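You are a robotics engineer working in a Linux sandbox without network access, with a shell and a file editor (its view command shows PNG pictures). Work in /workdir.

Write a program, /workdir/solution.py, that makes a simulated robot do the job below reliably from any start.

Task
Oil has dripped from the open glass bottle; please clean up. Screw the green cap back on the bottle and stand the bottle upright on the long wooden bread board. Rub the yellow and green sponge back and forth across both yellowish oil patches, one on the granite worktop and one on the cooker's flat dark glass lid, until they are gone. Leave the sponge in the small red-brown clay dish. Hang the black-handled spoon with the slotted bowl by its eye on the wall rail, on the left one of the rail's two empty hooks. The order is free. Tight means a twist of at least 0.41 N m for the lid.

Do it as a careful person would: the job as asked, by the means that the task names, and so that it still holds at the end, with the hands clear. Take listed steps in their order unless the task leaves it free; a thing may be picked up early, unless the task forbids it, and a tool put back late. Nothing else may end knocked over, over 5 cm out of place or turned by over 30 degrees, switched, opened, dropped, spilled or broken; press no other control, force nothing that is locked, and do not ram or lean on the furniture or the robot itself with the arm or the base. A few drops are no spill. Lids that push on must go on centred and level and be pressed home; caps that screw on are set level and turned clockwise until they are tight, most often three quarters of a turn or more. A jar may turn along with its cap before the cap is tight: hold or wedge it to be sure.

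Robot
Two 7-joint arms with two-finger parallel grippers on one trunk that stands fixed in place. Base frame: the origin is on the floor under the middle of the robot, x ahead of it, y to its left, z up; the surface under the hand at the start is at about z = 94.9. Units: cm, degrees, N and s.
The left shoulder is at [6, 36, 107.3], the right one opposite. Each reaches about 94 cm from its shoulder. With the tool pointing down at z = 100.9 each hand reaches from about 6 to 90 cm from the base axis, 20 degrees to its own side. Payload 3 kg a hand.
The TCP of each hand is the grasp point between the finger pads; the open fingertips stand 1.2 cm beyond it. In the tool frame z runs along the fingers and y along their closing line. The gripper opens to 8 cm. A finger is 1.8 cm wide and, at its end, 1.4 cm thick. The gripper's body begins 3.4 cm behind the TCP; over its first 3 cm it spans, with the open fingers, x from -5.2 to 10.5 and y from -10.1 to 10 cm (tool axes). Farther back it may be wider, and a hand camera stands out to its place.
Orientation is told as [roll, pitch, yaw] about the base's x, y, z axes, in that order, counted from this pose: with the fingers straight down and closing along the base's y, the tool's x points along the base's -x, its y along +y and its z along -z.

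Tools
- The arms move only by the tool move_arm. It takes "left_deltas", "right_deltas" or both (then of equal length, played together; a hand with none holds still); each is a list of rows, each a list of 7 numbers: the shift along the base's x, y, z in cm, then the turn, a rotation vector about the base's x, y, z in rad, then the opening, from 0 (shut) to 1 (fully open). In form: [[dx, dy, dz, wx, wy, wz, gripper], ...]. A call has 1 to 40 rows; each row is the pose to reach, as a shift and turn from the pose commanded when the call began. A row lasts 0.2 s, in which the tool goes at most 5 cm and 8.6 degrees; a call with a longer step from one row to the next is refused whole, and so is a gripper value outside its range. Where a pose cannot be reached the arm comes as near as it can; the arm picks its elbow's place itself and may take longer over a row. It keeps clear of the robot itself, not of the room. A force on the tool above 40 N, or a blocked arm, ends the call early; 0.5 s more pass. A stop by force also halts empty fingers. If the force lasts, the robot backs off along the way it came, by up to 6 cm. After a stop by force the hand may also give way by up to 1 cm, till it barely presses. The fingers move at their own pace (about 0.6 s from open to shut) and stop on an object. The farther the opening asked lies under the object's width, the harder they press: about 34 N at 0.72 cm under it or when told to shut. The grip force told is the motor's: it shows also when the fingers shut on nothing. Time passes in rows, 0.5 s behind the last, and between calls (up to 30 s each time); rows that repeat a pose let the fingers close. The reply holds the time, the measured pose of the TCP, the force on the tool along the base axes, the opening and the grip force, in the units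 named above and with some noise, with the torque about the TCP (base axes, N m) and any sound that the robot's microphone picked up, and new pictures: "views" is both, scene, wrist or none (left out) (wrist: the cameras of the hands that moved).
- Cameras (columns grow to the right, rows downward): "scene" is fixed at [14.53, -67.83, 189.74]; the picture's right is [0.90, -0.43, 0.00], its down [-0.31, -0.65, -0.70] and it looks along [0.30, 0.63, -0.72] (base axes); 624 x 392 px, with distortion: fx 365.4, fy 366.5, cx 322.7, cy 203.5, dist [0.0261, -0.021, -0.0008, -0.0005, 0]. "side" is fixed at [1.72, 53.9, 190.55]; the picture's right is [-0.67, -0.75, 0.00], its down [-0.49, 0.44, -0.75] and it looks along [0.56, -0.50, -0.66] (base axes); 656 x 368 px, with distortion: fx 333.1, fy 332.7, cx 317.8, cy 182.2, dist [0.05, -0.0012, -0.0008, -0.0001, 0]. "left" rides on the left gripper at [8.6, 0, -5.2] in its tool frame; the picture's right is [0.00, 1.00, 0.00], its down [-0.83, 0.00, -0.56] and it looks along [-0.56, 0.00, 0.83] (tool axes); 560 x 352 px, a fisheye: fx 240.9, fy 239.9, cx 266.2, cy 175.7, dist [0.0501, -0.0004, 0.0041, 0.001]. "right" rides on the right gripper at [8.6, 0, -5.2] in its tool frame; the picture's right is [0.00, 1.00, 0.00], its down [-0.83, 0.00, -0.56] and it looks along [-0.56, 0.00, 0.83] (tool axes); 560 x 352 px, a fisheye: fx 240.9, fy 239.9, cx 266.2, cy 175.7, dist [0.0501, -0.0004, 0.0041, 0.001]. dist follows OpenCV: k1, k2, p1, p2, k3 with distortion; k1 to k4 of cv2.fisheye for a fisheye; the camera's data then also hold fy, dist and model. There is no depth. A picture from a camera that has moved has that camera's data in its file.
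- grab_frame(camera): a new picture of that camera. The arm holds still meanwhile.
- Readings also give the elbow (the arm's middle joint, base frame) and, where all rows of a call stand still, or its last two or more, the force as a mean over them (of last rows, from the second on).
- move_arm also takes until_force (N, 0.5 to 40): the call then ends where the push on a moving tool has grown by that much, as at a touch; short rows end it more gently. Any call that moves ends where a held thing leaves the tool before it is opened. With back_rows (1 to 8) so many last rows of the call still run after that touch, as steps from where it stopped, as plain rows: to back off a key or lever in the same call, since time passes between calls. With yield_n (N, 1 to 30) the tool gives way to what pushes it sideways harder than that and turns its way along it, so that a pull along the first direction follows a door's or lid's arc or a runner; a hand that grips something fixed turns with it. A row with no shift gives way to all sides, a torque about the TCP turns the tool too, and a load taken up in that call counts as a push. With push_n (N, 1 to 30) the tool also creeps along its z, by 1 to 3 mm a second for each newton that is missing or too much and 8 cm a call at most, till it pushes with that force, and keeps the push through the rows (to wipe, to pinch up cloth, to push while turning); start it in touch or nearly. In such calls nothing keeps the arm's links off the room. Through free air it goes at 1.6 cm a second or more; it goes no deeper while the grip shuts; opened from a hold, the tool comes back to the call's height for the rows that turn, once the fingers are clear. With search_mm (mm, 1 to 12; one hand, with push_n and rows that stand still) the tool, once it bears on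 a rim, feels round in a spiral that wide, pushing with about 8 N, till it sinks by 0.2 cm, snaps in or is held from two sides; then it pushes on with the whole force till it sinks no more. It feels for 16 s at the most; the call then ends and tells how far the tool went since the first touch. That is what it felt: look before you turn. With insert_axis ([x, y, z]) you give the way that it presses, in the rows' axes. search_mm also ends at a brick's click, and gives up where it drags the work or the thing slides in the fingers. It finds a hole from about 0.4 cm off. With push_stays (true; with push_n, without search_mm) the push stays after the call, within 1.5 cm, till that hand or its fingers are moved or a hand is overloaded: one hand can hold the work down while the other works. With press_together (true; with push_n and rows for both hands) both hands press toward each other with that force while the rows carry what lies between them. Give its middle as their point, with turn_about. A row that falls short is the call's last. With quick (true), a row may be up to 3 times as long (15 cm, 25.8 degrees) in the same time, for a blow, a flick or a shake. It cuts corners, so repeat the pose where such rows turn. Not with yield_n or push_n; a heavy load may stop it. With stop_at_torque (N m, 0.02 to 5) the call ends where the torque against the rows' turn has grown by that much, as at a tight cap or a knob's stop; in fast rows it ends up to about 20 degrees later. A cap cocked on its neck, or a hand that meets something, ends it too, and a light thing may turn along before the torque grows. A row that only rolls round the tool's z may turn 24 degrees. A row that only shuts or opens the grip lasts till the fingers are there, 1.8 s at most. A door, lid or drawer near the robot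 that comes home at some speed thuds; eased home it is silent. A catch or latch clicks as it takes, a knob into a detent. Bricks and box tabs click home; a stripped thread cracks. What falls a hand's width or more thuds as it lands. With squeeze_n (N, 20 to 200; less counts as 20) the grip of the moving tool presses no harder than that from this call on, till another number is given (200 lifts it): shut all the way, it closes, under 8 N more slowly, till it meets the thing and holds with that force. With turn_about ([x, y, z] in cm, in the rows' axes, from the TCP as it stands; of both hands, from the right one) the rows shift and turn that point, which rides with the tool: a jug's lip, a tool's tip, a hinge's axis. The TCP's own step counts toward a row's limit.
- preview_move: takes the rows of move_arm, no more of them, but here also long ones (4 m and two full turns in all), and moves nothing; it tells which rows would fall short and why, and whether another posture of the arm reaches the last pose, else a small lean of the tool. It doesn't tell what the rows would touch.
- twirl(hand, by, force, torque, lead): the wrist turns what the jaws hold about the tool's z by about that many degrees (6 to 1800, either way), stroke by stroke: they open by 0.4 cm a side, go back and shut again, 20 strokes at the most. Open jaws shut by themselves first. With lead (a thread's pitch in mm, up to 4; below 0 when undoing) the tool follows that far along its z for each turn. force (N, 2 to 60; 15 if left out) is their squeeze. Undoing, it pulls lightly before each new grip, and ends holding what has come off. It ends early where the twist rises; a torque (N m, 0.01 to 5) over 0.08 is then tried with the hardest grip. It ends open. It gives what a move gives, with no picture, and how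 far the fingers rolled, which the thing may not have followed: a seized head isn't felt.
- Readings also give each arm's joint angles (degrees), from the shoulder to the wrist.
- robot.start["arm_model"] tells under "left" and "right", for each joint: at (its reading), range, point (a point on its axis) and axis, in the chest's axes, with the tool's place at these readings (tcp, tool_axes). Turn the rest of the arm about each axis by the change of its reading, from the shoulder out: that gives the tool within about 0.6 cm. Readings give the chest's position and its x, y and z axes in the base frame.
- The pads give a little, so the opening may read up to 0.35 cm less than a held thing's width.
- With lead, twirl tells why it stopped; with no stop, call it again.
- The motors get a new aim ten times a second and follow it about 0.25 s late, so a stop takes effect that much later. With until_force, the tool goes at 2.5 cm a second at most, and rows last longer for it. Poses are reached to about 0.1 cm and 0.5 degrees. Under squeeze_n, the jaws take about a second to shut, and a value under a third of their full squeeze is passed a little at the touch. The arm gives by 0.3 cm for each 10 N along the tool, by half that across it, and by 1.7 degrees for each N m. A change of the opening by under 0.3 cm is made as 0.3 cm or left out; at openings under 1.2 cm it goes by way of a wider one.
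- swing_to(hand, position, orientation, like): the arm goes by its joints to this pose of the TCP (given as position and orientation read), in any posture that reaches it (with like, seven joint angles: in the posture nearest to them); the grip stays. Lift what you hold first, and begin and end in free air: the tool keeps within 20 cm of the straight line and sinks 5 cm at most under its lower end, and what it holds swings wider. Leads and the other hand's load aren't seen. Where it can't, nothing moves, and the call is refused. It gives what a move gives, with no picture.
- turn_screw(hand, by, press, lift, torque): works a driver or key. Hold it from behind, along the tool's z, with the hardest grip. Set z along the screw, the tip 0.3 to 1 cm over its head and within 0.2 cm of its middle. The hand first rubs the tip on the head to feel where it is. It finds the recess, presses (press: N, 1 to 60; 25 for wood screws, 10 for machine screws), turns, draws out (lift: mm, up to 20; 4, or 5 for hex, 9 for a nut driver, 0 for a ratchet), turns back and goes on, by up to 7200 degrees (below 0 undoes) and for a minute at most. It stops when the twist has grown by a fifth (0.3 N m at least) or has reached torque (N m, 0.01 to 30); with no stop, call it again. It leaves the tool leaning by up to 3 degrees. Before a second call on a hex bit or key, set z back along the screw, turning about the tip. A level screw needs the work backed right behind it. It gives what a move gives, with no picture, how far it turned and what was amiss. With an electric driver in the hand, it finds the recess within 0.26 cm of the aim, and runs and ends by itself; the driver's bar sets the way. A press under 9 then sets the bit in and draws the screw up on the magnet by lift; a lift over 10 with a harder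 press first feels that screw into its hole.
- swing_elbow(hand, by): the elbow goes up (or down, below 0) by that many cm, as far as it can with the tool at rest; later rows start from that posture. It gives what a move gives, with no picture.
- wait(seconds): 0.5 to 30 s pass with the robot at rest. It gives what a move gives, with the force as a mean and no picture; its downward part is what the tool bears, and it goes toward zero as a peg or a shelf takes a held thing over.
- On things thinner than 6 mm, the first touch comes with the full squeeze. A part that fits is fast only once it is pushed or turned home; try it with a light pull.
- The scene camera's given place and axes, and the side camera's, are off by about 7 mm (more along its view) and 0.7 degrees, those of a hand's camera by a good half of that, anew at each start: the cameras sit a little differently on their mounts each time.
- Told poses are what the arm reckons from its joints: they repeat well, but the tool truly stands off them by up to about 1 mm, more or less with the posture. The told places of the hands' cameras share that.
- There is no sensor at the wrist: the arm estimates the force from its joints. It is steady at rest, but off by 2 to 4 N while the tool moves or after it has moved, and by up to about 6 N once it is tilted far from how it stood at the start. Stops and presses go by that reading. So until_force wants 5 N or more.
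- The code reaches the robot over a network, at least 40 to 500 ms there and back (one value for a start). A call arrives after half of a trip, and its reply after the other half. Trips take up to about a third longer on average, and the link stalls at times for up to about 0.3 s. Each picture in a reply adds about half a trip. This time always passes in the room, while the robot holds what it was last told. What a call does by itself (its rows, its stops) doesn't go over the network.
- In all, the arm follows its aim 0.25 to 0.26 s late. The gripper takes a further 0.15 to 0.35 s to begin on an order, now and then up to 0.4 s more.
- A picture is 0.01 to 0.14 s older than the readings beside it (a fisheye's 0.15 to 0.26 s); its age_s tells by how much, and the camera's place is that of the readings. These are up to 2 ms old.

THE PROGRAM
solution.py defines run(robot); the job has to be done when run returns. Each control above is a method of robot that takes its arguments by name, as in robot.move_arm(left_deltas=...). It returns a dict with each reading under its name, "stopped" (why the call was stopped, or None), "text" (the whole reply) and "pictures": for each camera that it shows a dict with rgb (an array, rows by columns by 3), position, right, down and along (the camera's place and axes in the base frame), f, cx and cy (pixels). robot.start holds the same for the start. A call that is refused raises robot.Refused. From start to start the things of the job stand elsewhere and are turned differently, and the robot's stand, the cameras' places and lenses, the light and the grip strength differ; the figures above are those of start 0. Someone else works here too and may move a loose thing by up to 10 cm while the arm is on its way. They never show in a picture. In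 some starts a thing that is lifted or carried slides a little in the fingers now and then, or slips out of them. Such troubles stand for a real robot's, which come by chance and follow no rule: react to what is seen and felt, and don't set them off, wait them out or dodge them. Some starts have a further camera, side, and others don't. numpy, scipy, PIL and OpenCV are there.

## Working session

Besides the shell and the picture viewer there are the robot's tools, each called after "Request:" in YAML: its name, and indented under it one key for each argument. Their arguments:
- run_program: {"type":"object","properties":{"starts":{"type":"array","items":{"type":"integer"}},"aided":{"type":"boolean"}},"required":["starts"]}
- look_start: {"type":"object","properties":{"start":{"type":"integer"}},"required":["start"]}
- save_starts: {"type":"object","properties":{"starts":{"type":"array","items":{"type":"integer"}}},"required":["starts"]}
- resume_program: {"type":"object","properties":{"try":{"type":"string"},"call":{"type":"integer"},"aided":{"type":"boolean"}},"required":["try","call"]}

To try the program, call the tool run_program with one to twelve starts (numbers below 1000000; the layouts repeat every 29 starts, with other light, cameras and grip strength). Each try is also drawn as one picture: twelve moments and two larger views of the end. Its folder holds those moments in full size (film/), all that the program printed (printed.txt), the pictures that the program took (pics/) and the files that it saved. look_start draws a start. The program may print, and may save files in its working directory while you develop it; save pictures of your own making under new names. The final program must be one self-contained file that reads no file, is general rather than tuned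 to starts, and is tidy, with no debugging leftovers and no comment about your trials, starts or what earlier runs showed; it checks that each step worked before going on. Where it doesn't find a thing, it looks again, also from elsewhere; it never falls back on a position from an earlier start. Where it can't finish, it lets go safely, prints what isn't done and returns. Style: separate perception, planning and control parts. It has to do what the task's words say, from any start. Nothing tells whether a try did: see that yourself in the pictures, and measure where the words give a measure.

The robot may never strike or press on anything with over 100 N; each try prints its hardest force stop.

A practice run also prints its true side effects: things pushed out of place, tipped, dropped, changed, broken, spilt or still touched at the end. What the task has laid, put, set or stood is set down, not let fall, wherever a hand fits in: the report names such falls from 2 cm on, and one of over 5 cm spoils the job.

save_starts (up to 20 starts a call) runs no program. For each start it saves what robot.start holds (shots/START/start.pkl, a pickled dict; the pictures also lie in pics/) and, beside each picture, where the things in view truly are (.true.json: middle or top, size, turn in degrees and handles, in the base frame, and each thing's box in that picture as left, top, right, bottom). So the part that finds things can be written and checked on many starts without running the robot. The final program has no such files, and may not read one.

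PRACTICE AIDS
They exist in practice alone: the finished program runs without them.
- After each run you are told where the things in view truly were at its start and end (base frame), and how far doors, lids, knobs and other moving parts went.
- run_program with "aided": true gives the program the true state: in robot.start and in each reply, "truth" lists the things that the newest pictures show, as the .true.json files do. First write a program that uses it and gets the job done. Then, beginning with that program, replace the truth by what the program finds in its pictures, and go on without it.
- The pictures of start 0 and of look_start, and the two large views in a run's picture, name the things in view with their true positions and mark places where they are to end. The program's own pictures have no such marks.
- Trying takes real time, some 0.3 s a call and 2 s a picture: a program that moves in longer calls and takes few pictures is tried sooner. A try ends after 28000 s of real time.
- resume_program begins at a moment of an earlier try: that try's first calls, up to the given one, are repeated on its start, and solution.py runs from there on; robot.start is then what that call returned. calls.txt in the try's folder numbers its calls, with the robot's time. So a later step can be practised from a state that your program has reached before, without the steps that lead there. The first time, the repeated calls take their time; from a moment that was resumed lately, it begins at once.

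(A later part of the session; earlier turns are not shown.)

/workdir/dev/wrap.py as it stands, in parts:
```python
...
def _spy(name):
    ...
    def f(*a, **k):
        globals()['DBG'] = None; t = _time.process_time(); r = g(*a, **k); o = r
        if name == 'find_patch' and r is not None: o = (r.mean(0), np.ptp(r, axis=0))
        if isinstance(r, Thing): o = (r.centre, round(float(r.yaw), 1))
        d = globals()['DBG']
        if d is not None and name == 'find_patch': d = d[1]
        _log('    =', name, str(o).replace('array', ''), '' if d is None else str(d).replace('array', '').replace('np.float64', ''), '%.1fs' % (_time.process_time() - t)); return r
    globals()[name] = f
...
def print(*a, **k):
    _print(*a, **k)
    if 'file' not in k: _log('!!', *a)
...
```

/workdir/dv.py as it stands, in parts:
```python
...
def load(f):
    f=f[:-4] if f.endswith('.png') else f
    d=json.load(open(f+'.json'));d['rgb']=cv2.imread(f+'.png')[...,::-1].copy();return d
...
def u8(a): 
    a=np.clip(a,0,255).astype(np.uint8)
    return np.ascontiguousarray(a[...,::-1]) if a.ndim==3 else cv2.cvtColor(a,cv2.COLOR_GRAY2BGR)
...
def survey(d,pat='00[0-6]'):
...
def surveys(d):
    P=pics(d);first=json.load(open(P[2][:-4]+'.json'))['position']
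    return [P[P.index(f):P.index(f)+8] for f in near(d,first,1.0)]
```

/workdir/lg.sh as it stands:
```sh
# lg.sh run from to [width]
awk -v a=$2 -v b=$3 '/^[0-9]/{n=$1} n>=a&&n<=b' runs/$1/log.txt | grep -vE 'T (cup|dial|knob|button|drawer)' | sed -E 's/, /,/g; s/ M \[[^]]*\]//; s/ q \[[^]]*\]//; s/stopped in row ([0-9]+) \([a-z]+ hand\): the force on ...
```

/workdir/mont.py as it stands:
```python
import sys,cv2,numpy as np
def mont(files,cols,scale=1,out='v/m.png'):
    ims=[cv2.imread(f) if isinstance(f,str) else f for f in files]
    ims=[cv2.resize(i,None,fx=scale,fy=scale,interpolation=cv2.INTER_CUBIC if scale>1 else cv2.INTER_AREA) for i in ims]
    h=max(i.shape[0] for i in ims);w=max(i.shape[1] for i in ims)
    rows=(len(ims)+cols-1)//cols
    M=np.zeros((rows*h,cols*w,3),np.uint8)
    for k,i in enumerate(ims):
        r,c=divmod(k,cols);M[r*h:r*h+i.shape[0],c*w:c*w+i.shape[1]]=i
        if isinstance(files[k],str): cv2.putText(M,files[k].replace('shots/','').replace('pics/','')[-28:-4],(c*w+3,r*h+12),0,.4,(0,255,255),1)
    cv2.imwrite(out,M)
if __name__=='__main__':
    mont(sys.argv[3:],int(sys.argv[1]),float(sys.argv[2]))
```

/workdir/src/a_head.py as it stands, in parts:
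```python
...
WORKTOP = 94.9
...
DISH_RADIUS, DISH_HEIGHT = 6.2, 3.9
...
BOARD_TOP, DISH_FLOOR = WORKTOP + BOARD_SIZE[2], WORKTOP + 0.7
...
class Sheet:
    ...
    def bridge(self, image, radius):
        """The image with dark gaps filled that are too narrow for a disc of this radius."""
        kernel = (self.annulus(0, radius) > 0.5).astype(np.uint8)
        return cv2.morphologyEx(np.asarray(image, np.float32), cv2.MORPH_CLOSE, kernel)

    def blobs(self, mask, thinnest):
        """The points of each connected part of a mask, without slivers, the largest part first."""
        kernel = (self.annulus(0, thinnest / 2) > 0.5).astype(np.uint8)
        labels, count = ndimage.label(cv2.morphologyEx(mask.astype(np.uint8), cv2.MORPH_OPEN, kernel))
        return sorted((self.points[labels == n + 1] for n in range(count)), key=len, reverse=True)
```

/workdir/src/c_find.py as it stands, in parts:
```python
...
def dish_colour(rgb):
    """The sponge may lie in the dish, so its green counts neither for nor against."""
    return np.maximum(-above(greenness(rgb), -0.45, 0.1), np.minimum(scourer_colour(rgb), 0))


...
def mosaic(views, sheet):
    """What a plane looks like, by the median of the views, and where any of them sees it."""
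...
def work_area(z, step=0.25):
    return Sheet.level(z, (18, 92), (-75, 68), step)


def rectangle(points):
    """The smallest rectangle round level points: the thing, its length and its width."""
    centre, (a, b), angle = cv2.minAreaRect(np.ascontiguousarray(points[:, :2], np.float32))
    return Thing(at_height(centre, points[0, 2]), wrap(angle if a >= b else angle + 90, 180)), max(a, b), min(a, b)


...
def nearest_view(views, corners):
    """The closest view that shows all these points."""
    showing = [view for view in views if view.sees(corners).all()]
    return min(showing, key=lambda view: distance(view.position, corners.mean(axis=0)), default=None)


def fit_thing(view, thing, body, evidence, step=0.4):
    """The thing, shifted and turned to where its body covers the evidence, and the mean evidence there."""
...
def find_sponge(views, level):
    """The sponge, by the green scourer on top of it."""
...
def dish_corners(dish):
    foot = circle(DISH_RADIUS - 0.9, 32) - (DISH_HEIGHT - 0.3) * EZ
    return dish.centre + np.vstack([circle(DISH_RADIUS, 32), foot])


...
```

```bash
cd /workdir && bash lg.sh 010_start10032 99 170 170 | grep -v "survey/"
```

```text
 = oil_left 0.17632495 0.1s
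 = oil_left 0.17119941 0.1s
!! shove sponge [3.07 -7.46 0.]
!! shove dish [7.07 0.95 0.]
 = plan_sponge_place (([57.75,47.09,97.2]),0.0) 0.0s
 = plan_sponge_place (([57.75,47.09,97.2]),0.0) 0.0s
100 t283.0 fetch/take/hover_over/park/go/move R [38.01,-57.06,127.05] [0.2,0.2,0.1] F [2.3,1.7,-0.6] w 7.98 0.0 
101 t286.5 fetch/take/hover_over/go/move L [42.12,-1.32,107.42] [-0.1,0.1,1.2] F [-1.1,-0.3,0.9] w 8.01 0.0 
102 t287.3 fetch/take/hover_over/look_again/look L [42.12,-1.31,107.39] [-0.1,0.0,1.1] F [-1.2,-0.2,0.9] w 8.01 0.0 
 = find_sponge (([39.02, 6.14,96.5]),-0.4) 0.1s
103 t289.1 fetch/take/hover_over/go/move L [39.02,6.15,107.44] [-0.2,0.0,-0.2] F [-0.6,-2.2,0.5] w 8.01 0.1 
104 t290.0 fetch/take/hover_over/look_again/look L [39.03,6.11,107.43] [-0.1,0.0,-0.2] F [-0.7,-1.9,0.3] w 8.01 0.0 
 = find_sponge (([39.07, 6.15,96.5]),-1.1) 0.1s
105 t292.0 fetch/take/move L [39.03,6.16,100.39] [0.0,0.2,-1.2] F [-1.4,-0.3,1.5] w 8.01 0.1 
106 t293.9 fetch/take/feel L [39.11,6.12,97.42] [0.0,0.3,-1.2] F [-0.7,-0.9,1.3] w 8.01 0.1 
107 t297.5 fetch/take/grip L [39.13,6.06,97.52] [0.1,-0.2,-1.2] F [-0.6,-0.7,3.3] w 2.7 13.9 
 = plan_sponge_place (([57.75,47.09,97.2]),0.0) 0.0s
108 t302.8 carry_onto/carry/move L [57.7,47.19,102.59] [0.3,0.0,0.0] F [-0.5,-2.3,-0.9] w 2.34 17.1 
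 T sponge [57.8 47.2 101.1] tilt None yaw None
109 t303.6 carry_onto/look L [57.69,47.16,102.59] [0.3,0.0,0.0] F [-0.5,-2.3,-0.9] w 2.34 16.5 
 = find_past_load (([51.13,45.81,98.5]),42.6) 0.0s
 = plan_sponge_place (([51.13,45.81,97.2]),0.0) 0.0s
110 t305.6 carry_onto/carry/move L [51.18,45.77,102.69] [-0.1,0.2,-0.1] F [0.0,-1.3,-0.5] w 2.34 16.1 
 T sponge [51.2 45.7 101.2] tilt None yaw None
111 t306.4 carry_onto/look L [51.17,45.79,102.65] [-0.1,0.2,-0.1] F [0.0,-1.4,-0.4] w 2.34 16.4 
 = find_past_load (([50.23,46.05,98.5]),44.0) 0.0s
112 t308.0 put_down/move L [51.06,45.83,99.6] [-0.4,-0.2,0.4] F [-1.9,-1.1,0.8] w 2.34 16.5 
 T sponge [51.1 45.8 98.2] tilt None yaw None
113 t310.5 put_down/feel L [51.12,45.82,98.44] [0.1,-0.1,0.0] F [-1.8,-1.0,3.3] w 2.37 17.4 TOUCH9
 T sponge [51.2 45.8 97.5] tilt None yaw None
114 t312.4 put_down/grip L [51.11,45.78,98.33] [0.2,-0.1,0.0] F [-0.5,-1.3,0.0] w 7.38 0.2 
 T sponge [50.8 45.8 97.5] tilt None yaw None
 T dish [50.8 45.8 96.8] tilt 0 yaw 169.0
115 t314.7 put_down/move L [51.13,45.86,108.09] [0.2,-0.1,0.0] F [-1.3,-0.3,-1.8] w 7.38 0.1 
116 t315.5 look_again/look L [51.14,45.88,108.07] [0.2,-0.1,0.0] F [-1.2,-0.2,-1.8] w 7.38 0.0 
 = find_sponge (([50.43,45.9 ,98.13]),-1.1) 0.1s
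 = plan_sponge_place (([51.13,45.81,97.2]),0.0) 0.0s
!! Trouble: the sponge doesn't lie flat in the dish.
117 t318.5 let_go/go/move L [34.01,41.98,121.0] [0.0,0.2,0.0] F [0.0,0.2,-0.6] w 7.38 0.0 
118 t319.4 let_go/go/move R [38.01,-57.01,127.01] [0.1,0.1,0.1] F [1.5,-3.4,1.4] w 7.98 0.0 
 = find_dish None 0.3s
 = find_sponge None 0.3s
 = find_dish None 0.6s
 = find_sponge (([50.85,46.12,97.2]),0.1) 0.6s
 = plan_sponge_place (([51.13,45.81,97.2]),0.0) 0.0s
137 t356.7 hover_over/park/go/move R [37.99,-57.03,127.05] [0.2,0.0,0.2] F [1.5,-0.4,0.5] w 7.98 0.1 
138 t360.2 hover_over/go/move L [50.83,46.17,108.09] [0.0,0.1,0.1] F [0.0,-1.2,-0.5] w 7.38 0.1 
139 t361.0 hover_over/look_again/look L [50.84,46.17,108.09] [0.0,0.0,0.1] F [0.0,-1.0,-0.7] w 7.38 0.0 
 = find_sponge (([50.43,45.89,98.12]),-1.1) 0.1s
 = plan_sponge_place (([51.13,45.81,97.2]),0.0) 0.0s
140 t362.2 fetch/take/hover_over/go/move L [50.5,45.91,109.03] [0.2,0.4,-0.9] F [-0.1,-0.2,-1.2] w 7.38 0.1 
141 t363.1 fetch/take/hover_over/look_again/look L [50.5,45.9,109.04] [0.2,0.4,-0.9] F [-0.3,-0.3,-1.1] w 7.38 0.0 
 = find_sponge (([50.45,45.88,98.2]),-1.3) 0.1s
142 t365.2 fetch/take/move L [50.41,45.85,102.06] [0.0,0.0,-1.3] F [-0.8,-0.2,0.5] w 7.38 0.2 
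143 t367.0 fetch/take/feel L [50.46,45.9,99.06] [0.0,0.0,-1.3] F [-0.6,-0.1,1.1] w 7.38 0.0 
144 t370.7 fetch/take/grip L [50.52,45.94,99.27] [-0.3,0.1,-1.3] F [-0.2,0.1,5.6] w 2.16 14.5 
 = plan_sponge_place (([51.13,45.81,97.2]),0.0) 0.0s
145 t372.1 carry_onto/carry/move L [51.1,45.72,102.63] [0.1,-0.2,0.0] F [-1.8,-1.4,-0.3] w 0.39 15.6 
 T sponge [51. 46.8 99.2] tilt None yaw None
 T dish [50.8 46. 96.8] tilt 0 yaw 168.0
!! Trouble: the sponge isn't in the left hand as it should be.
146 t373.0 let_go/go/move R [38.01,-57.0,127.05] [0.2,0.0,0.2] F [1.3,1.2,0.0] w 7.98 0.1 
147 t375.2 let_go/feel L [51.12,45.72,99.69] [0.2,-0.2,0.0] F [0.3,-2.7,3.2] w 0.36 17.9 TOUCH8
 T sponge [51. 47.7 97.4] tilt None yaw None
 T dish [51. 47.3 96.8] tilt 0 yaw 170.0
148 t376.9 let_go/grip L [51.09,45.83,99.72] [0.7,-0.2,-0.1] F [0.3,1.4,3.5] w 4.71 0.0 
 T sponge [50.9 48.9 97.4] tilt None yaw None
 T dish [50.9 47.7 96.8] tilt 0 yaw 170.0
149 t380.1 let_go/go/move L [34.0,41.88,120.83] [-0.6,-0.1,0.2] F [0.6,-1.1,0.8] w 4.89 0.0 
 T sponge [50.7 47.4 97.4] tilt None yaw None
 T dish [50.7 47.3 96.8] tilt 0 yaw 170.0
 = find_dish None 0.3s
 = find_sponge (([50.82,47.63,97.2]),10.8) 0.3s
 = find_dish None 0.6s
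 = plan_sponge_place (([51.13,45.81,97.2]),0.0) 0.0s
168 t416.7 hover_over/park/go/move R [38.03,-57.04,127.11] [-0.1,0.1,0.1] F [1.2,0.2,0.5] w 7.98 0.1 
169 t420.2 hover_over/go/move L [50.8,47.62,108.06] [0.0,0.2,10.8] F [-0.9,-0.1,0.0] w 7.38 0.1 
170 t421.0 hover_over/look_again/look L [50.81,47.6,108.08] [0.0,0.1,10.8] F [-0.8,-0.3,-0.2] w 7.38 0.0 
 = find_sponge (([50.7 ,47.46,97.2]),10.3) 0.1s
 = plan_sponge_place (([51.13,45.81,97.2]),0.0) 0.0s
 = plan_sponge_place (([51.13,45.81,97.2]),0.0) 0.0s
!! shove spoon [0.49 9.31 0.]
 = plan_hanger right 0.0s
```

```bash
cd /workdir && bash lg.sh 010_start10032 170 244 170 | grep -v "survey/"
```

```text
170 t421.0 hover_over/look_again/look L [50.81,47.6,108.08] [0.0,0.1,10.8] F [-0.8,-0.3,-0.2] w 7.38 0.0 
 = find_sponge (([50.7 ,47.46,97.2]),10.3) 0.1s
 = plan_sponge_place (([51.13,45.81,97.2]),0.0) 0.0s
 = plan_sponge_place (([51.13,45.81,97.2]),0.0) 0.0s
!! shove spoon [0.49 9.31 0.]
 = plan_hanger right 0.0s
171 t423.7 fetch/take/hover_over/go/move L [58.06,32.59,102.35] [-0.2,0.1,5.5] F [0.0,-0.3,0.8] w 3.98 0.1 
172 t424.5 fetch/take/hover_over/look_again/look L [58.04,32.61,102.36] [-0.2,0.1,5.6] F [0.0,-0.2,0.7] w 3.98 0.0 
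 = find_spoon None 0.1s
!! Trouble: the spoon isn't where it was.
173 t428.3 let_go/go/move L [33.99,41.96,120.98] [0.4,-0.1,-0.4] F [0.3,-1.4,-0.5] w 3.98 0.1 
174 t429.2 let_go/go/move R [37.98,-57.04,127.01] [0.3,-0.1,0.0] F [0.7,0.6,-1.5] w 7.98 0.0 
 = find_dish None 0.3s
 = find_spoon (([58.45,23.36,95.7]),0.2) 0.5s
 = find_dish None 0.6s
 = plan_hanger right 0.0s
193 t465.8 fetch/take/hover_over/park/go/move L [33.94,42.01,120.95] [-0.3,0.1,-0.4] F [-1.0,-1.7,0.7] w 3.98 0.2 
194 t470.5 fetch/take/hover_over/go/move R [56.85,22.5,102.28] [-0.2,0.2,0.3] F [1.9,0.1,0.3] w 3.98 0.1 
195 t471.3 fetch/take/hover_over/look_again/look R [56.87,22.5,102.31] [-0.2,0.1,0.3] F [1.8,0.0,0.4] w 3.98 0.1 
 = find_spoon (([58.45,23.25,95.7]),-1.0) 0.1s
196 t473.0 fetch/take/move R [57.63,23.2,99.23] [-0.3,0.1,-0.7] F [1.9,-0.1,0.9] w 3.98 0.1 
197 t474.8 fetch/take/feel R [57.63,23.33,96.36] [0.3,-0.1,-1.2] F [1.5,-1.5,1.2] w 3.98 0.0 
198 t476.3 fetch/take/grip R [57.64,23.33,96.38] [0.3,-0.2,-1.2] F [1.7,-1.3,1.4] w 1.51 31.1 
199 t481.2 move R [46.22,20.37,113.5] [0.2,0.0,-1.2] F [1.8,0.1,0.1] w 1.51 31.5 
 T spoon [55.2 20.3 112.8] tilt 90 yaw -91.0
!! Trouble: the right arm didn't get where it was sent: it fell short.
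200 t482.0 let_go/go/move L [34.01,42.03,121.01] [0.2,-0.2,0.1] F [-1.1,-0.3,-0.7] w 3.98 0.1 
 = plan_rest (([48. ,21. ,95.7]),30.0) 0.3s
201 t485.8 let_go/lay_aside/carry/move R [47.22,20.67,99.37] [-0.2,-0.2,29.8] F [2.2,0.2,2.2] w 1.51 31.1 
 T spoon [55. 25.2 98.7] tilt 90 yaw -60.0
202 t487.0 let_go/lay_aside/put_down/move R [47.33,20.58,97.63] [0.1,0.3,30.3] F [1.4,-2.0,-0.2] w 1.51 31.6 
 T spoon [55. 25.1 96.9] tilt 89 yaw -59.0
203 t489.6 let_go/lay_aside/put_down/feel R [47.34,20.6,96.36] [0.1,-0.5,29.8] F [1.0,-1.2,1.5] w 1.51 30.9 TOUCH10
 T spoon [55.1 25.1 95.7] tilt 90 yaw -60.0
204 t490.9 let_go/lay_aside/put_down/grip R [47.34,20.6,96.37] [0.1,-0.5,29.8] F [0.5,-1.2,1.2] w 4.0 0.1 
205 t492.8 let_go/lay_aside/put_down/move R [47.27,20.62,102.27] [0.2,0.2,30.3] F [1.4,-0.6,1.1] w 4.0 0.1 
206 t499.2 let_go/go/move R [37.99,-57.01,126.99] [-0.1,0.1,-0.3] F [0.6,-0.1,-1.2] w 4.0 0.1 
 = find_dish None 0.3s
 = find_spoon (([47.96,21.13,95.7]),30.6) 0.5s
 = find_dish None 0.6s
 = plan_hanger right 0.0s
225 t535.9 fetch/take/hover_over/park/go/move L [33.96,42.02,121.0] [0.0,0.3,0.0] F [-0.9,-0.7,0.8] w 3.98 0.1 
226 t541.1 fetch/take/hover_over/go/move R [47.25,20.73,102.3] [-0.2,0.2,30.5] F [0.5,-2.3,1.8] w 4.0 0.2 
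227 t542.0 fetch/take/hover_over/look_again/look R [47.27,20.72,102.34] [-0.2,0.1,30.5] F [0.6,-2.4,1.8] w 4.0 0.0 
 = find_spoon (([48.02,21.23,95.7]),29.8) 0.1s
228 t543.6 fetch/take/move R [47.26,20.81,99.28] [-0.2,0.1,30.0] F [1.9,-1.3,0.8] w 4.0 0.0 
229 t545.5 fetch/take/feel R [47.43,20.84,96.32] [0.1,-0.1,29.6] F [1.9,0.0,-0.5] w 4.0 0.0 
230 t546.9 fetch/take/grip R [47.4,20.84,96.31] [0.1,-0.1,29.7] F [2.4,-0.9,-1.0] w 1.51 31.3 
231 t551.2 move R [44.07,16.38,129.3] [0.1,0.0,29.7] F [1.5,-0.5,-1.6] w 1.51 31.1 
 T spoon [51.7 20.7 128.7] tilt 90 yaw -61.0
232 t554.5 go/move R [48.26,-30.07,129.44] [0.5,0.0,-0.3] F [1.4,-1.9,-2.5] w 1.51 31.1 
 T spoon [57.1 -30.1 128.8] tilt 90 yaw -90.0
233 t560.5 move R [70.2,-14.67,131.27] [-86.7,84.7,88.3] F [2.7,-4.0,-1.4] w 1.51 30.7 
 T spoon [70.9 -13.9 122.5] tilt 5 yaw 95.0
234 t562.5 move R [79.23,-8.0,131.3] [-34.1,89.9,146.1] F [3.0,-2.4,-1.4] w 1.51 31.3 
 T spoon [79.8 -8. 122.5] tilt 0 yaw 100.0
235 t563.3 thread_eye/look R [79.22,-8.02,131.32] [-34.5,89.9,145.7] F [3.1,-2.2,-1.5] w 1.51 30.7 
 = eye_in_hand [6.91 0.04 0.49] 0.1s
236 t565.0 thread_eye/move R [81.08,-7.98,131.25] [8.9,89.2,-170.9] F [1.3,-2.6,-3.0] w 1.51 31.0 
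 T spoon [81.6 -8. 122.4] tilt 1 yaw 100.0
237 t567.0 thread_eye/feel R [83.0,-8.04,131.17] [-3.2,88.7,177.0] F [0.9,-1.3,-2.6] w 1.51 31.0 
 T spoon [83.4 -8. 122.3] tilt 1 yaw 100.0
238 t568.9 thread_eye/feel R [84.39,-7.97,130.49] [10.2,89.1,-170.1] F [1.6,-2.3,-3.5] w 1.51 31.2 
 T spoon [84.9 -8. 121.7] tilt 1 yaw 100.0
239 t571.9 thread_eye/feel R [84.43,-8.05,129.47] [10.8,89.2,-169.5] F [1.2,-2.4,-0.5] w 1.51 30.8 TOUCH12
 T spoon [84.9 -8. 120.7] tilt 1 yaw 100.0
240 t573.3 grip R [84.44,-8.06,129.47] [10.0,89.2,-169.8] F [2.8,-1.8,-1.0] w 4.0 0.1 
 T spoon [85.1 -8. 120.7] tilt 0 yaw 100.0
241 t576.4 move R [73.26,-8.08,131.39] [-1.9,89.5,178.1] F [3.2,-3.7,-1.6] w 4.0 0.0 
242 t577.2 look R [73.26,-8.05,131.39] [-4.2,89.5,175.7] F [3.1,-3.7,-1.7] w 4.0 0.1 
 = spoon_hangs True 0.0s
243 t584.0 move R [49.06,-29.35,129.59] [-5.2,0.5,5.0] F [2.4,0.4,1.3] w 4.0 0.0 
244 t585.1 move R [48.12,-30.02,129.37] [0.0,0.4,0.1] F [0.8,-1.8,1.4] w 4.0 0.0 
!! []
```

```bash
cd /workdir && grep -E "^(193|194|197|198|199|200|230|231) " runs/010_start10032/log.txt; grep -E "^ *199" runs/010_start10032/calls.txt | cut -c1-600; for d in runs/009_* runs/010_*; do grep -E "hang_spoon/move " $d/log.txt | head -1 | sed "s|^|$d |" | sed -E 's/ M \[[^]]*\]//' ; done
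```

```text
193 t465.8 hang_spoon/fetch/take/hover_over/park/go/move L [33.94, 42.01, 120.95] [-0.3, 0.1, -0.4] F [-1.0, -1.7, 0.7] M [0.09, -0.1, 0.03] w 3.98 0.2 q [-67 -63  31 138  28 100 -48]  
194 t470.5 hang_spoon/fetch/take/hover_over/go/move R [56.85, 22.5, 102.28] [-0.2, 0.2, 0.3] F [1.9, 0.1, 0.3] M [-0.04, 0.05, 0.1] w 3.98 0.1 q [-105  -68  108   46   62   94   32]  
197 t474.8 hang_spoon/fetch/take/feel R [57.63, 23.33, 96.36] [0.3, -0.1, -1.2] F [1.5, -1.5, 1.2] M [0.08, 0.14, 0.12] w 3.98 0.0 q [-105  -72  109   47   64   88   33]  
198 t476.3 hang_spoon/fetch/take/grip R [57.64, 23.33, 96.38] [0.3, -0.2, -1.2] F [1.7, -1.3, 1.4] M [0.09, 0.17, 0.13] w 1.51 31.1 q [-104  -72  109   47   64   88   33]  
199 t481.2 hang_spoon/move R [46.22, 20.37, 113.5] [0.2, 0.0, -1.2] F [1.8, 0.1, 0.1] M [-0.11, 0.23, -0.03] w 1.51 31.5 q [-97 -31 139  73  20  83  46]  
200 t482.0 let_go/go/move L [34.01, 42.03, 121.01] [0.2, -0.2, 0.1] F [-1.1, -0.3, -0.7] M [0.09, -0.15, 0.03] w 3.98 0.1 q [-66 -62  30 138  27  99 -46]  
230 t546.9 hang_spoon/fetch/take/grip R [47.4, 20.84, 96.31] [0.1, -0.1, 29.7] F [2.4, -0.9, -1.0] M [0.01, 0.26, 0.11] w 1.51 31.3 q [ 10  52  62  85 -47  72  48]  
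231 t551.2 hang_spoon/move R [44.07, 16.38, 129.3] [0.1, 0.0, 29.7] F [1.5, -0.5, -1.6] M [-0.07, 0.24, -0.05] w 1.51 31.1 q [ 20  38  68  49 -38 111  39]  
199 481.2 s move_arm
runs/009_start2008 111 t294.9 hang_spoon/move R [55.64, 23.14, 99.45] [0.2, -0.4, -0.5] F [-0.7, 3.7, -0.7] w 0.0 32.0 q [ 34  52  30  56 -24  77  60] stopped in row 5 (right hand): the held thing left the tool; the commanded pose is now the measured one 
runs/009_start3023 111 t318.1 hang_spoon/move R [43.51, 16.58, 129.42] [-0.2, 0.0, 0.6] F [-2.1, 0.1, -1.8] w 1.48 35.5 q [ 30  30  43  50 -21 107  62]  
runs/009_start4011 111 t300.8 hang_spoon/move R [45.61, 14.98, 129.43] [0.1, 0.3, -0.7] F [-0.9, -0.5, -1.7] w 1.52 29.2 q [ 33  27  32  51 -14 105  59]  
runs/009_start5010 112 t365.0 hang_spoon/move R [43.84, 16.65, 129.34] [0.1, 0.3, 0.0] F [-0.4, -1.2, -0.5] w 1.5 37.3 q [ 32  29  38  49 -18 106  62]  
runs/009_start6026 110 t297.0 hang_spoon/move L [48.02, 28.27, 129.33] [-0.3, 0.1, -1.1] F [-0.1, 1.4, -1.4] w 1.51 26.7 q [ -6 -22  13 108   5  93   5]  
runs/009_start7023 112 t311.8 hang_spoon/move R [48.59, 12.92, 129.4] [0.0, -0.2, -0.8] F [0.2, 0.9, 0.1] w 1.5 29.7 q [ 33  27  27  50 -12 105  55]  
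runs/009_start8020 123 t344.4 hang_spoon/move R [43.7, 16.73, 129.46] [0.3, 0.2, 0.4] F [0.4, 1.1, -1.9] w 1.5 34.0 q [ 30  30  43  49 -21 107  62]  
runs/009_start9018 111 t314.0 hang_spoon/move R [40.48, 19.08, 129.27] [0.0, -0.3, -0.2] F [1.3, -0.4, 0.5] w 1.48 31.6 q [ 31  32  50  49 -25 107  68]  
runs/010_start10007 154 t423.4 hang_spoon/move R [43.78, 16.6, 129.36] [0.2, -0.1, -0.5] F [-0.9, -1.3, -2.4] w 1.48 41.5 q [ 23  34  58  50 -30 108  67]  
runs/010_start10016 157 t407.0 hang_spoon/move R [43.5, 16.81, 129.13] [-0.5, 0.2, 0.4] F [-0.3, -1.5, -1.1] w 1.48 33.6 q [ 34  29  36  49 -17 106  61]  
runs/010_start10025 205 t529.8 hang_spoon/move R [45.75, 14.94, 129.38] [-0.3, 0.1, -0.2] F [-1.1, -2.4, -0.1] w 1.48 37.9 q [ 21  34  59  49 -30 109  64]  
runs/010_start10032 199 t481.2 hang_spoon/move R [46.22, 20.37, 113.5] [0.2, 0.0, -1.2] F [1.8, 0.1, 0.1] w 1.51 31.5 q [-97 -31 139  73  20  83  46]  
```

```bash
cd /workdir && bash lg.sh 010_start10025 84 135 170 | grep -v "survey/"
```

```text
84 t216.3 fetch/lay_aside/put_down/move L [38.95,-21.03,98.8] [0.0,0.1,0.0] F [-0.4,0.1,1.3] w 2.29 17.6 
 T sponge [38.9 -21. 97.5] tilt None yaw None
85 t219.2 fetch/lay_aside/put_down/feel L [39.01,-21.02,97.5] [0.0,0.1,0.0] F [0.2,0.5,3.4] w 2.33 18.7 TOUCH12
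 T sponge [39. -21. 96.6] tilt None yaw None
86 t221.2 fetch/lay_aside/put_down/grip L [38.96,-21.01,97.34] [-0.3,-0.3,-0.1] F [0.0,-0.2,0.8] w 7.99 0.1 
87 t223.4 fetch/lay_aside/put_down/move L [38.99,-20.92,107.39] [0.0,0.1,-0.1] F [0.3,-1.6,0.7] w 7.99 0.1 
88 t228.6 fetch/take/hover_over/park/go/move L [34.03,41.92,121.02] [0.0,0.1,0.3] F [0.8,-0.3,1.0] w 7.99 0.0 
89 t232.8 fetch/take/hover_over/go/move R [39.01,-21.02,107.41] [-0.1,0.0,-0.2] F [-1.2,-1.7,1.3] w 7.96 0.0 
90 t233.6 fetch/take/hover_over/look_again/look R [39.02,-21.01,107.43] [-0.1,-0.1,-0.2] F [-1.0,-1.7,1.1] w 7.96 0.0 
 = find_sponge (([39.04,-20.88, 96.5]),-0.3) 0.1s
91 t235.5 fetch/take/move R [39.01,-20.87,100.29] [-0.1,-0.1,-0.2] F [-1.5,-2.5,1.1] w 7.96 0.0 
92 t237.5 fetch/take/feel R [39.02,-20.87,97.51] [0.1,0.3,-0.3] F [-1.0,-1.4,0.6] w 7.96 0.0 
93 t241.3 fetch/take/grip R [39.09,-20.83,97.58] [0.2,0.1,-0.3] F [-1.3,-1.0,5.1] w 2.66 14.2 
 T sponge [39. -20.8 96.6] tilt None yaw None
94 t245.1 rub/carry/move R [49.89,-46.77,100.28] [0.1,0.0,0.1] F [-2.0,-2.5,1.6] w 2.18 17.6 
 T sponge [49.9 -46.8 98.7] tilt None yaw None
95 t246.4 rub/move R [50.01,-46.57,98.4] [0.0,0.0,0.1] F [-0.9,-0.7,0.2] w 2.18 16.9 
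 T sponge [50. -46.5 96.7] tilt None yaw None
96 t247.9 rub/feel R [50.02,-46.63,97.73] [0.0,0.0,0.1] F [-1.7,-1.5,2.1] w 2.18 19.2 TOUCH4
 T sponge [50. -46.6 96.4] tilt None yaw None
97 t256.5 rub/move R [48.25,-42.56,97.21] [0.1,-0.1,0.0] F [0.4,1.3,6.3] w 2.18 19.9 
 T sponge [48.2 -42.5 96.3] tilt None yaw None
98 t265.1 rub/move R [49.79,-40.22,97.21] [0.1,-0.2,0.1] F [0.6,-1.4,7.5] w 2.18 19.4 
 T sponge [49.8 -40.2 96.3] tilt None yaw None
99 t266.5 rub/move R [50.05,-46.48,97.22] [0.1,-0.2,0.1] F [0.7,0.6,7.5] w 2.18 19.5 
 T sponge [50.1 -46.3 96.3] tilt None yaw None
100 t270.9 rub/carry/move R [40.04,-10.02,100.11] [0.0,0.1,0.0] F [0.9,-2.1,0.6] w 0.41 18.0 
 T sponge [40.2 -8.2 97.3] tilt None yaw None
!! Trouble: the sponge isn't in the right hand as it should be.
101 t271.7 let_go/go/move L [33.92,41.95,121.0] [0.1,0.1,-0.2] F [-1.4,-0.3,-1.8] w 7.99 0.0 
102 t273.4 let_go/feel R [40.06,-10.11,98.66] [0.0,0.1,-0.1] F [0.0,-4.3,3.1] w 0.41 18.1 TOUCH6
 T sponge [40.2 -8. 96.6] tilt None yaw None
103 t275.2 let_go/grip R [40.09,-10.05,98.68] [0.1,0.1,-0.3] F [-0.1,-4.5,5.7] w 4.92 0.0 
 T sponge [40.2 -5.9 96.5] tilt None yaw None
104 t280.2 let_go/go/move R [37.96,-56.97,126.85] [-0.1,0.3,0.1] F [-1.4,-2.3,1.5] w 4.96 0.0 
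 = find_dish (([49.69,42.76,98.5]),-91.6) 0.3s
 = find_sponge (([40.26,-5.75,96.5]),-5.3) 0.3s
115 t303.9 fetch/take/hover_over/park/go/move L [33.99,41.97,121.01] [0.2,-0.1,0.3] F [-0.6,-0.2,-0.8] w 7.99 0.1 
116 t307.1 fetch/take/hover_over/go/move R [40.25,-5.72,107.38] [-0.3,0.0,-5.4] F [-0.2,-2.0,2.1] w 7.99 0.0 
117 t307.9 fetch/take/hover_over/look_again/look R [40.25,-5.73,107.39] [-0.3,0.0,-5.4] F [0.0,-2.0,2.1] w 7.99 0.1 
 = find_sponge (([40.25,-5.74,96.5]),-5.4) 0.1s
118 t309.9 fetch/take/move R [40.26,-5.78,100.36] [0.1,0.0,-5.5] F [-1.4,-2.0,1.8] w 7.99 0.1 
119 t311.6 fetch/take/feel R [40.26,-5.75,97.45] [0.1,-0.1,-5.5] F [-1.2,-1.2,1.8] w 7.99 0.0 
120 t315.7 fetch/take/grip R [40.27,-5.75,97.6] [-0.2,-0.2,-5.5] F [-0.8,-0.8,4.8] w 2.7 13.6 
 T sponge [40.2 -5.7 96.6] tilt None yaw None
121 t320.5 rub/carry/move R [49.91,-46.66,100.21] [0.2,0.4,0.1] F [0.4,-0.8,1.3] w 2.26 17.1 
 T sponge [49.9 -46.6 98.7] tilt None yaw None
122 t321.7 rub/move R [49.96,-46.63,98.41] [-0.1,-0.1,0.1] F [-0.4,-1.0,1.4] w 2.26 17.0 
 T sponge [49.9 -46.6 96.9] tilt None yaw None
123 t323.4 rub/feel R [50.1,-46.68,97.47] [-0.1,-0.2,0.1] F [0.0,-1.7,3.5] w 2.26 18.4 TOUCH6
 T sponge [50. -46.7 96.4] tilt None yaw None
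124 t332.0 rub/move R [48.23,-42.53,97.09] [0.1,-0.4,0.3] F [-1.7,2.0,8.0] w 2.29 18.6 
 T sponge [48.2 -42.4 96.3] tilt None yaw None
125 t340.6 rub/move R [49.8,-40.2,97.12] [0.2,-0.4,0.2] F [-1.4,-0.1,6.9] w 2.29 18.6 
 T sponge [49.8 -40.1 96.3] tilt None yaw None
126 t342.0 rub/move R [50.09,-46.57,97.09] [0.2,-0.4,0.2] F [-0.4,-0.1,8.0] w 2.29 18.5 
 T sponge [50.1 -46.4 96.3] tilt None yaw None
127 t346.4 rub/carry/move R [40.0,-9.93,100.13] [0.1,0.2,0.0] F [-1.1,-1.9,0.4] w 2.26 17.0 
 T sponge [40. -9.9 98.6] tilt None yaw None
128 t347.6 rub/move R [40.05,-9.87,98.42] [-0.3,-0.2,0.0] F [-1.4,-2.7,2.2] w 2.26 16.8 
 T sponge [40. -9.8 96.9] tilt None yaw None
129 t349.1 rub/feel R [40.12,-9.78,97.77] [0.0,0.2,0.0] F [-2.0,-1.7,4.5] w 2.26 18.3 TOUCH5
 T sponge [40.1 -9.8 96.7] tilt None yaw None
130 t357.7 rub/move R [38.5,-5.83,97.48] [0.2,0.1,0.0] F [0.2,0.4,7.5] w 2.29 18.5 
 T sponge [38.5 -5.7 96.6] tilt None yaw None
131 t366.3 rub/move R [40.03,-3.5,97.45] [0.1,0.1,0.0] F [0.0,-1.9,4.8] w 2.29 18.3 
 T sponge [40. -3.4 96.6] tilt None yaw None
132 t367.8 rub/move R [40.14,-9.68,97.42] [0.3,0.1,0.1] F [-0.8,2.7,6.1] w 2.29 19.0 
 T sponge [40.1 -9.5 96.6] tilt None yaw None
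 = plan_rest (([39. ,-21. , 96.5]),0.0) 0.2s
133 t371.1 lay_aside/carry/move R [38.91,-21.15,100.17] [-0.5,0.1,-0.3] F [0.4,-0.8,1.8] w 2.18 17.4 
 T sponge [38.9 -21.2 98.6] tilt None yaw None
134 t372.3 lay_aside/put_down/move R [39.03,-21.01,98.76] [-0.1,-0.1,0.1] F [0.7,-1.4,1.9] w 2.18 17.5 
 T sponge [39. -21. 97.2] tilt None yaw None
135 t374.5 lay_aside/put_down/feel R [39.04,-20.96,97.81] [-0.1,-0.1,0.1] F [0.0,-1.2,4.6] w 2.22 19.2 TOUCH8
 T sponge [39. -21. 96.7] tilt None yaw None
```

```bash
cd /workdir && python3 - <<'EOF'
import pickle,re,glob,numpy as np
st=pickle.load(open('shots/0/start.pkl','rb'))
for h in ('left','right'): print(h,[j['range'] for j in (st['arm_model'][h]['joints'] if 'joints' in st['arm_model'][h] else st['arm_model'][h])])
for d in ['runs/010_start10032','runs/010_start10025','runs/009_start3023']:
    print(d)
    for H,Ps in (('R',[(38,-57,127),(40,-20,127)]),('L',[(34,42,121),(40,20,127)])):
      for P in Ps:
        out=[];last=None
        for l in open(d+'/log.txt'):
            m=re.match(r'(\d+) t\S+ \S+ (\w) (\[.*?\]).* q \[(.*?)\]',l)
            if m and m[2]==H and np.linalg.norm(np.array(eval(m[3]))-P)<.5:
                q=np.array(m[4].split(),int)[:3]
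                if last is None or abs(q-last).max()>8: out.append(f'{m[1]}:{q[0]},{q[1]},{q[2]}');last=q
        print(' ',H,P,' '.join(out))
EOF
```

```text
Traceback (most recent call last):
  File "<stdin>", line 3, in <module>
TypeError: string indices must be integers, not 'str'
```

```bash
cd /workdir && sed -n 1,45p dev/kin0.py | cut -c1-220; cat > qd.py <<'EOF'
import re,sys,numpy as np
for d in sys.argv[1:]:
    print(d)
    for H,Ps in (('R',[(38,-57,127),(40,-20,127)]),('L',[(34,42,121),(40,20,127)])):
      for P in Ps:
        out=[];last=None
        for l in open(d+'/log.txt'):
            m=re.match(r'(\d+) t\S+ \S+ (\w) (\[.*?\]).* q \[(.*?)\]',l)
            if m and m[2]==H and np.linalg.norm(np.array(eval(m[3]))-P)<.5:
                q=np.array(m[4].split(),int)[:3]
                if last is None or abs(q-last).max()>8: out.append(f'{m[1]}:{q[0]},{q[1]},{q[2]}');last=q
        print(' ',H,P,' '.join(out))
EOF
python3 qd.py runs/010_start10032 runs/010_start10025 runs/009_start3023
```

```text
import numpy as np, cv2, json, pickle
from scipy.spatial.transform import Rotation as Rot
def rodr(a,t):
    K=np.array([[0,-a[2],a[1]],[a[2],0,-a[0]],[-a[1],a[0],0]]);return np.eye(3)+np.sin(t)*K+(1-np.cos(t))*K@K
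class Chain:
    def __init__(s,start,h):
        m=start['arm_model'][h];o=np.array(start['chest position'])
        s.at=np.array(m['at']);s.lim=np.array(m['range']);s.P=np.array(m['point'])+o
        s.A=np.array(m['axis']);s.A/=np.linalg.norm(s.A,axis=1)[:,None];s.tcp=np.array(m['tcp'])+o;s.R=Rot.from_matrix(np.array(m['tool_axes']).T).as_matrix()
    def fk(s,q):
        R=np.eye(3);t=np.zeros(3);P=[];A=[]
        for p,a,d in zip(s.P,s.A,np.radians(q-s.at)):
            P.append(R@p+t);A.append(R@a);r=rodr(a,d);t=t+R@(p-r@p);R=R@r
        return R@s.tcp+t,R@s.R,np.array(P),np.array(A)
    def jac(s,q):
        p,R,P,A=s.fk(q);return np.vstack([np.cross(A,p-P).T/30,A.T]),p,R
    def ik(s,q,p,R,it=30,margin=3):
        q=np.array(q,float)
        for _ in range(it):
            J,pc,Rc=s.jac(q);e=np.r_[(p-pc)/30,Rot.from_matrix(R@Rc.T).as_rotvec()]
            if np.linalg.norm(e)<1e-3:return q,True
            d=J.T@np.linalg.solve(J@J.T+1e-3*np.eye(6),e);d*=min(1,.3/np.abs(d).max())
            q=np.clip(q+np.degrees(d),s.lim[:,0]+margin,s.lim[:,1]-margin)
        return q,False
class Cam:
    def __init__(s,d):
        s.rgb=d['rgb'];s.p=np.array(d['position'],float);s.R=Rot.from_matrix(np.column_stack([d['right'],d['down'],d['along']])).as_matrix()
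        s.f=np.array([d['f'],d.get('fy',d['f'])]);s.c=np.array([d['cx'],d['cy']]);s.k=np.array(d['dist']);s.fish=d['model']=='fisheye'
    def proj(s,X):
        v=(np.asarray(X,float)-s.p)@s.R;r=np.hypot(v[...,0],v[...,1])+1e-9
        if s.fish:
            t=np.arctan2(r,v[...,2]);t2=t*t;k=s.k;d=t*(1+t2*(k[0]+t2*(k[1]+t2*(k[2]+t2*k[3]))))
            return v[...,:2]*(d/r)[...,None]*s.f+s.c
        x=v[...,:2]/v[...,2:];r2=(x**2).sum(-1,keepdims=True);return x*(1+s.k[0]*r2+s.k[1]*r2*r2)*s.f+s.c
    def local(s,uv):
        x=(np.asarray(uv,float)-s.c)/s.f
        if not s.fish:
            y=x.copy()
            for _ in range(8):
                r2=(y**2).sum(-1,keepdims=True);y=x/(1+s.k[0]*r2+s.k[1]*r2*r2)
            v=np.concatenate([y,np.ones_like(y[...,:1])],-1);return v/np.linalg.norm(v,axis=-1,keepdims=True)
        d=np.linalg.norm(x,axis=-1)+1e-9;t=d.copy();k=s.k
        for _ in range(10):
            t2=t*t;t=d/(1+t2*(k[0]+t2*(k[1]+t2*(k[2]+t2*k[3]))))
        return np.concatenate([x*(np.sin(t)/d)[...,None],np.cos(t)[...,None]],-1)
runs/010_start10032
  R (38, -57, 127) 56:-19,-31,-10 100:-4,-33,-20 137:-19,-31,-10 168:-37,-30,3 206:-123,64,136
  R (40, -20, 127) 2:29,-31,-3 16:20,-32,4 95:5,-32,14 134:-10,-36,24 165:-28,-41,34 190:-47,-52,41 207:-107,39,149
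  L (34, 42, 121) 17:-5,-50,-4 117:-28,-50,10 149:-52,-56,24 173:-62,-61,29 225:-71,-65,32
  L (40, 20, 127) 2:8,-32,12 90:-4,-34,20 119:-24,-40,32 124:-33,-44,36 134:-45,-50,41 165:-58,-60,43 222:-69,-69,42
runs/010_start10025
  R (38, -57, 127) 54:-7,-33,-18 66:22,-41,-36 104:10,-37,-29 149:-5,-33,-20
  R (40, -20, 127) 2:17,-32,6 16:8,-33,12 67:31,-31,-4 105:19,-31,5 144:4,-33,15 186:-9,-36,23 196:-18,-38,29
  L (34, 42, 121) 17:7,-51,-12 65:-2,-50,-7 179:-25,-50,8 199:-44,-53,19
  L (40, 20, 127) 2:21,-31,3 67:5,-33,14 159:-6,-35,22 181:-22,-39,31 186:-31,-43,36 196:-42,-49,40
runs/009_start3023
  R (38, -57, 127) 50:-20,-31,-9
  R (40, -20, 127) 2:22,-31,2 16:12,-32,9 81:3,-33,16
  L (34, 42, 121) 17:16,-53,-17 56:7,-51,-12 105:-2,-50,-7
  L (40, 20, 127) 2:31,-31,-4 16:22,-32,2 87:7,-32,13
```

```bash
cd /workdir && cat > t25.py <<'EOF'
import dv
from dv import *
st=pickle.load(open('shots/0/start.pkl','rb'));print(st['arm_model']['right']['range'])
for d in sorted(glob.glob('runs/010_*'))+['runs/009_start2008']:
    vs,mk=survey(d)
    for S in surveys(d):
        views=[mk(f) for f in S]
        sheet = work_area(WORKTOP + DISH_HEIGHT - 0.3)
        colours, _ = mosaic(views, sheet)
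        covered = (dish_colour(colours) > -0.5) & (colours.max(axis=-1) > 30)
        o=[]
        for points in sheet.blobs(ndimage.binary_fill_holes(sheet.bridge(covered, 0.6)), 7.0):
            dish, length, width = rectangle(points)
            view = nearest_view(views, dish_corners(dish))
            o.append((dish.centre[:2].round(1),round(length,1),round(width,1),view and round(fit_thing(view,dish,dish_corners,dish_colour(view.rgb))[1],2)))
        sp=find_sponge(views,DISH_FLOOR)
        print(d[-5:],os.path.basename(S[0]),str(o).replace('array','').replace('np.float64',''),sp and sp.centre)
        if '10032' in d: cv2.imwrite('v/a.png',cv2.resize(np.hstack([u8(colours),u8(covered*255.)])[:, :][::-1,::-1],None,fx=1.2,fy=1.2))
EOF
python3 t25.py
```

```text
[[-164.0, 164.0], [-99.0, 99.0], [-164.0, 164.0], [6.0, 174.0], [-164.0, 164.0], [-33.0, 179.0], [-209.0, 119.0]]
10007 005_left.png [(([44.1, 44.7]), 12.7, 12.6, (0.88))] [ 44.09 -19.37  97.2 ]
10007 031_left.png [(([44.2, 44.9]), 12.7, 12.6, (0.89))] [ 44.11 -19.37  97.2 ]
10007 129_left.png [(([44.3, 44.8]), 12.7, 12.6, (0.85))] [38.74  6.48 97.2 ]
10007 164_left.png [(([44.3, 45.1]), 12.7, 12.6, (0.06))] [44.32 45.28 97.2 ]
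10016 005_left.png [(([47.4, 39.8]), 12.6, 12.6, (0.96))] [ 45.11 -19.69  97.2 ]
10016 053_left.png [(([47.4, 39.7]), 13.1, 12.6, (0.94))] [ 45.13 -19.74  97.2 ]
10016 142_left.png [(([47.4, 39.7]), 12.7, 12.2, (0.98))] [38.84  6.43 97.2 ]
10016 159_left.png [(([47.4, 39.8]), 12.6, 12.2, (0.98))] [38.9   6.45 97.2 ]
10025 005_left.png [(([49.5, 42.2]), 13.0, 12.5, (0.88))] [ 33.71 -24.86  97.2 ]
10025 089_left.png [(([49.5, 42.4]), 12.8, 12.5, (0.86))] [ 33.71 -24.84  97.2 ]
10025 134_left.png [(([49.5, 42.2]), 13.0, 12.5, (0.88))] [40.11 -6.01 97.2 ]
10025 173_left.png [(([49.5, 42.2]), 13.0, 12.5, (0.86))] [ 39.   -20.86  97.2 ]
10025 190_left.png [(([49.4, 42.2]), 13.0, 12.8, (0.84))] [ 38.95 -20.89  97.2 ]
10025 220_left.png [(([49.5, 41.8]), 14.0, 12.5, (0.11))] [49.57 42.84 97.2 ]
10032 005_left.png [(([50.6, 45.8]), 12.9, 12.9, (0.89))] [ 39.9  -18.33  97.2 ]
10032 117_left.png [(([50. , 45.3]), 14.1, 12.7, (0.89))] [38.92  6.43 97.2 ]
10032 150_left.png [(([49.9, 44.7]), 13.3, 12.7, (0.08))] None
10032 184_left.png [(([50. , 46.7]), 13.3, 12.8, (0.08))] [50.82 47.63 97.2 ]
10032 211_left.png [(([50.1, 46.6]), 13.1, 12.7, (0.07))] [50.84 47.62 97.2 ]
10032 246_left.png [(([49.9, 46.4]), 12.7, 12.4, (0.07))] None
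t2008 005_left.png [(([38.5, 28.8]), 12.5, 12.5, (0.96))] [ 42.54 -19.73  97.2 ]
t2008 109_left.png [(([38.5, 28.8]), 12.5, 12.5, (0.96))] [38.86  6.3  97.2 ]
t2008 147_left.png [(([38.5, 28.8]), 12.5, 12.5, (0.29))] [38.32 28.86 97.2 ]
t2008 169_left.png [(([38.5, 28.8]), 12.5, 12.5, (0.28))] [38.35 28.89 97.2 ]
```

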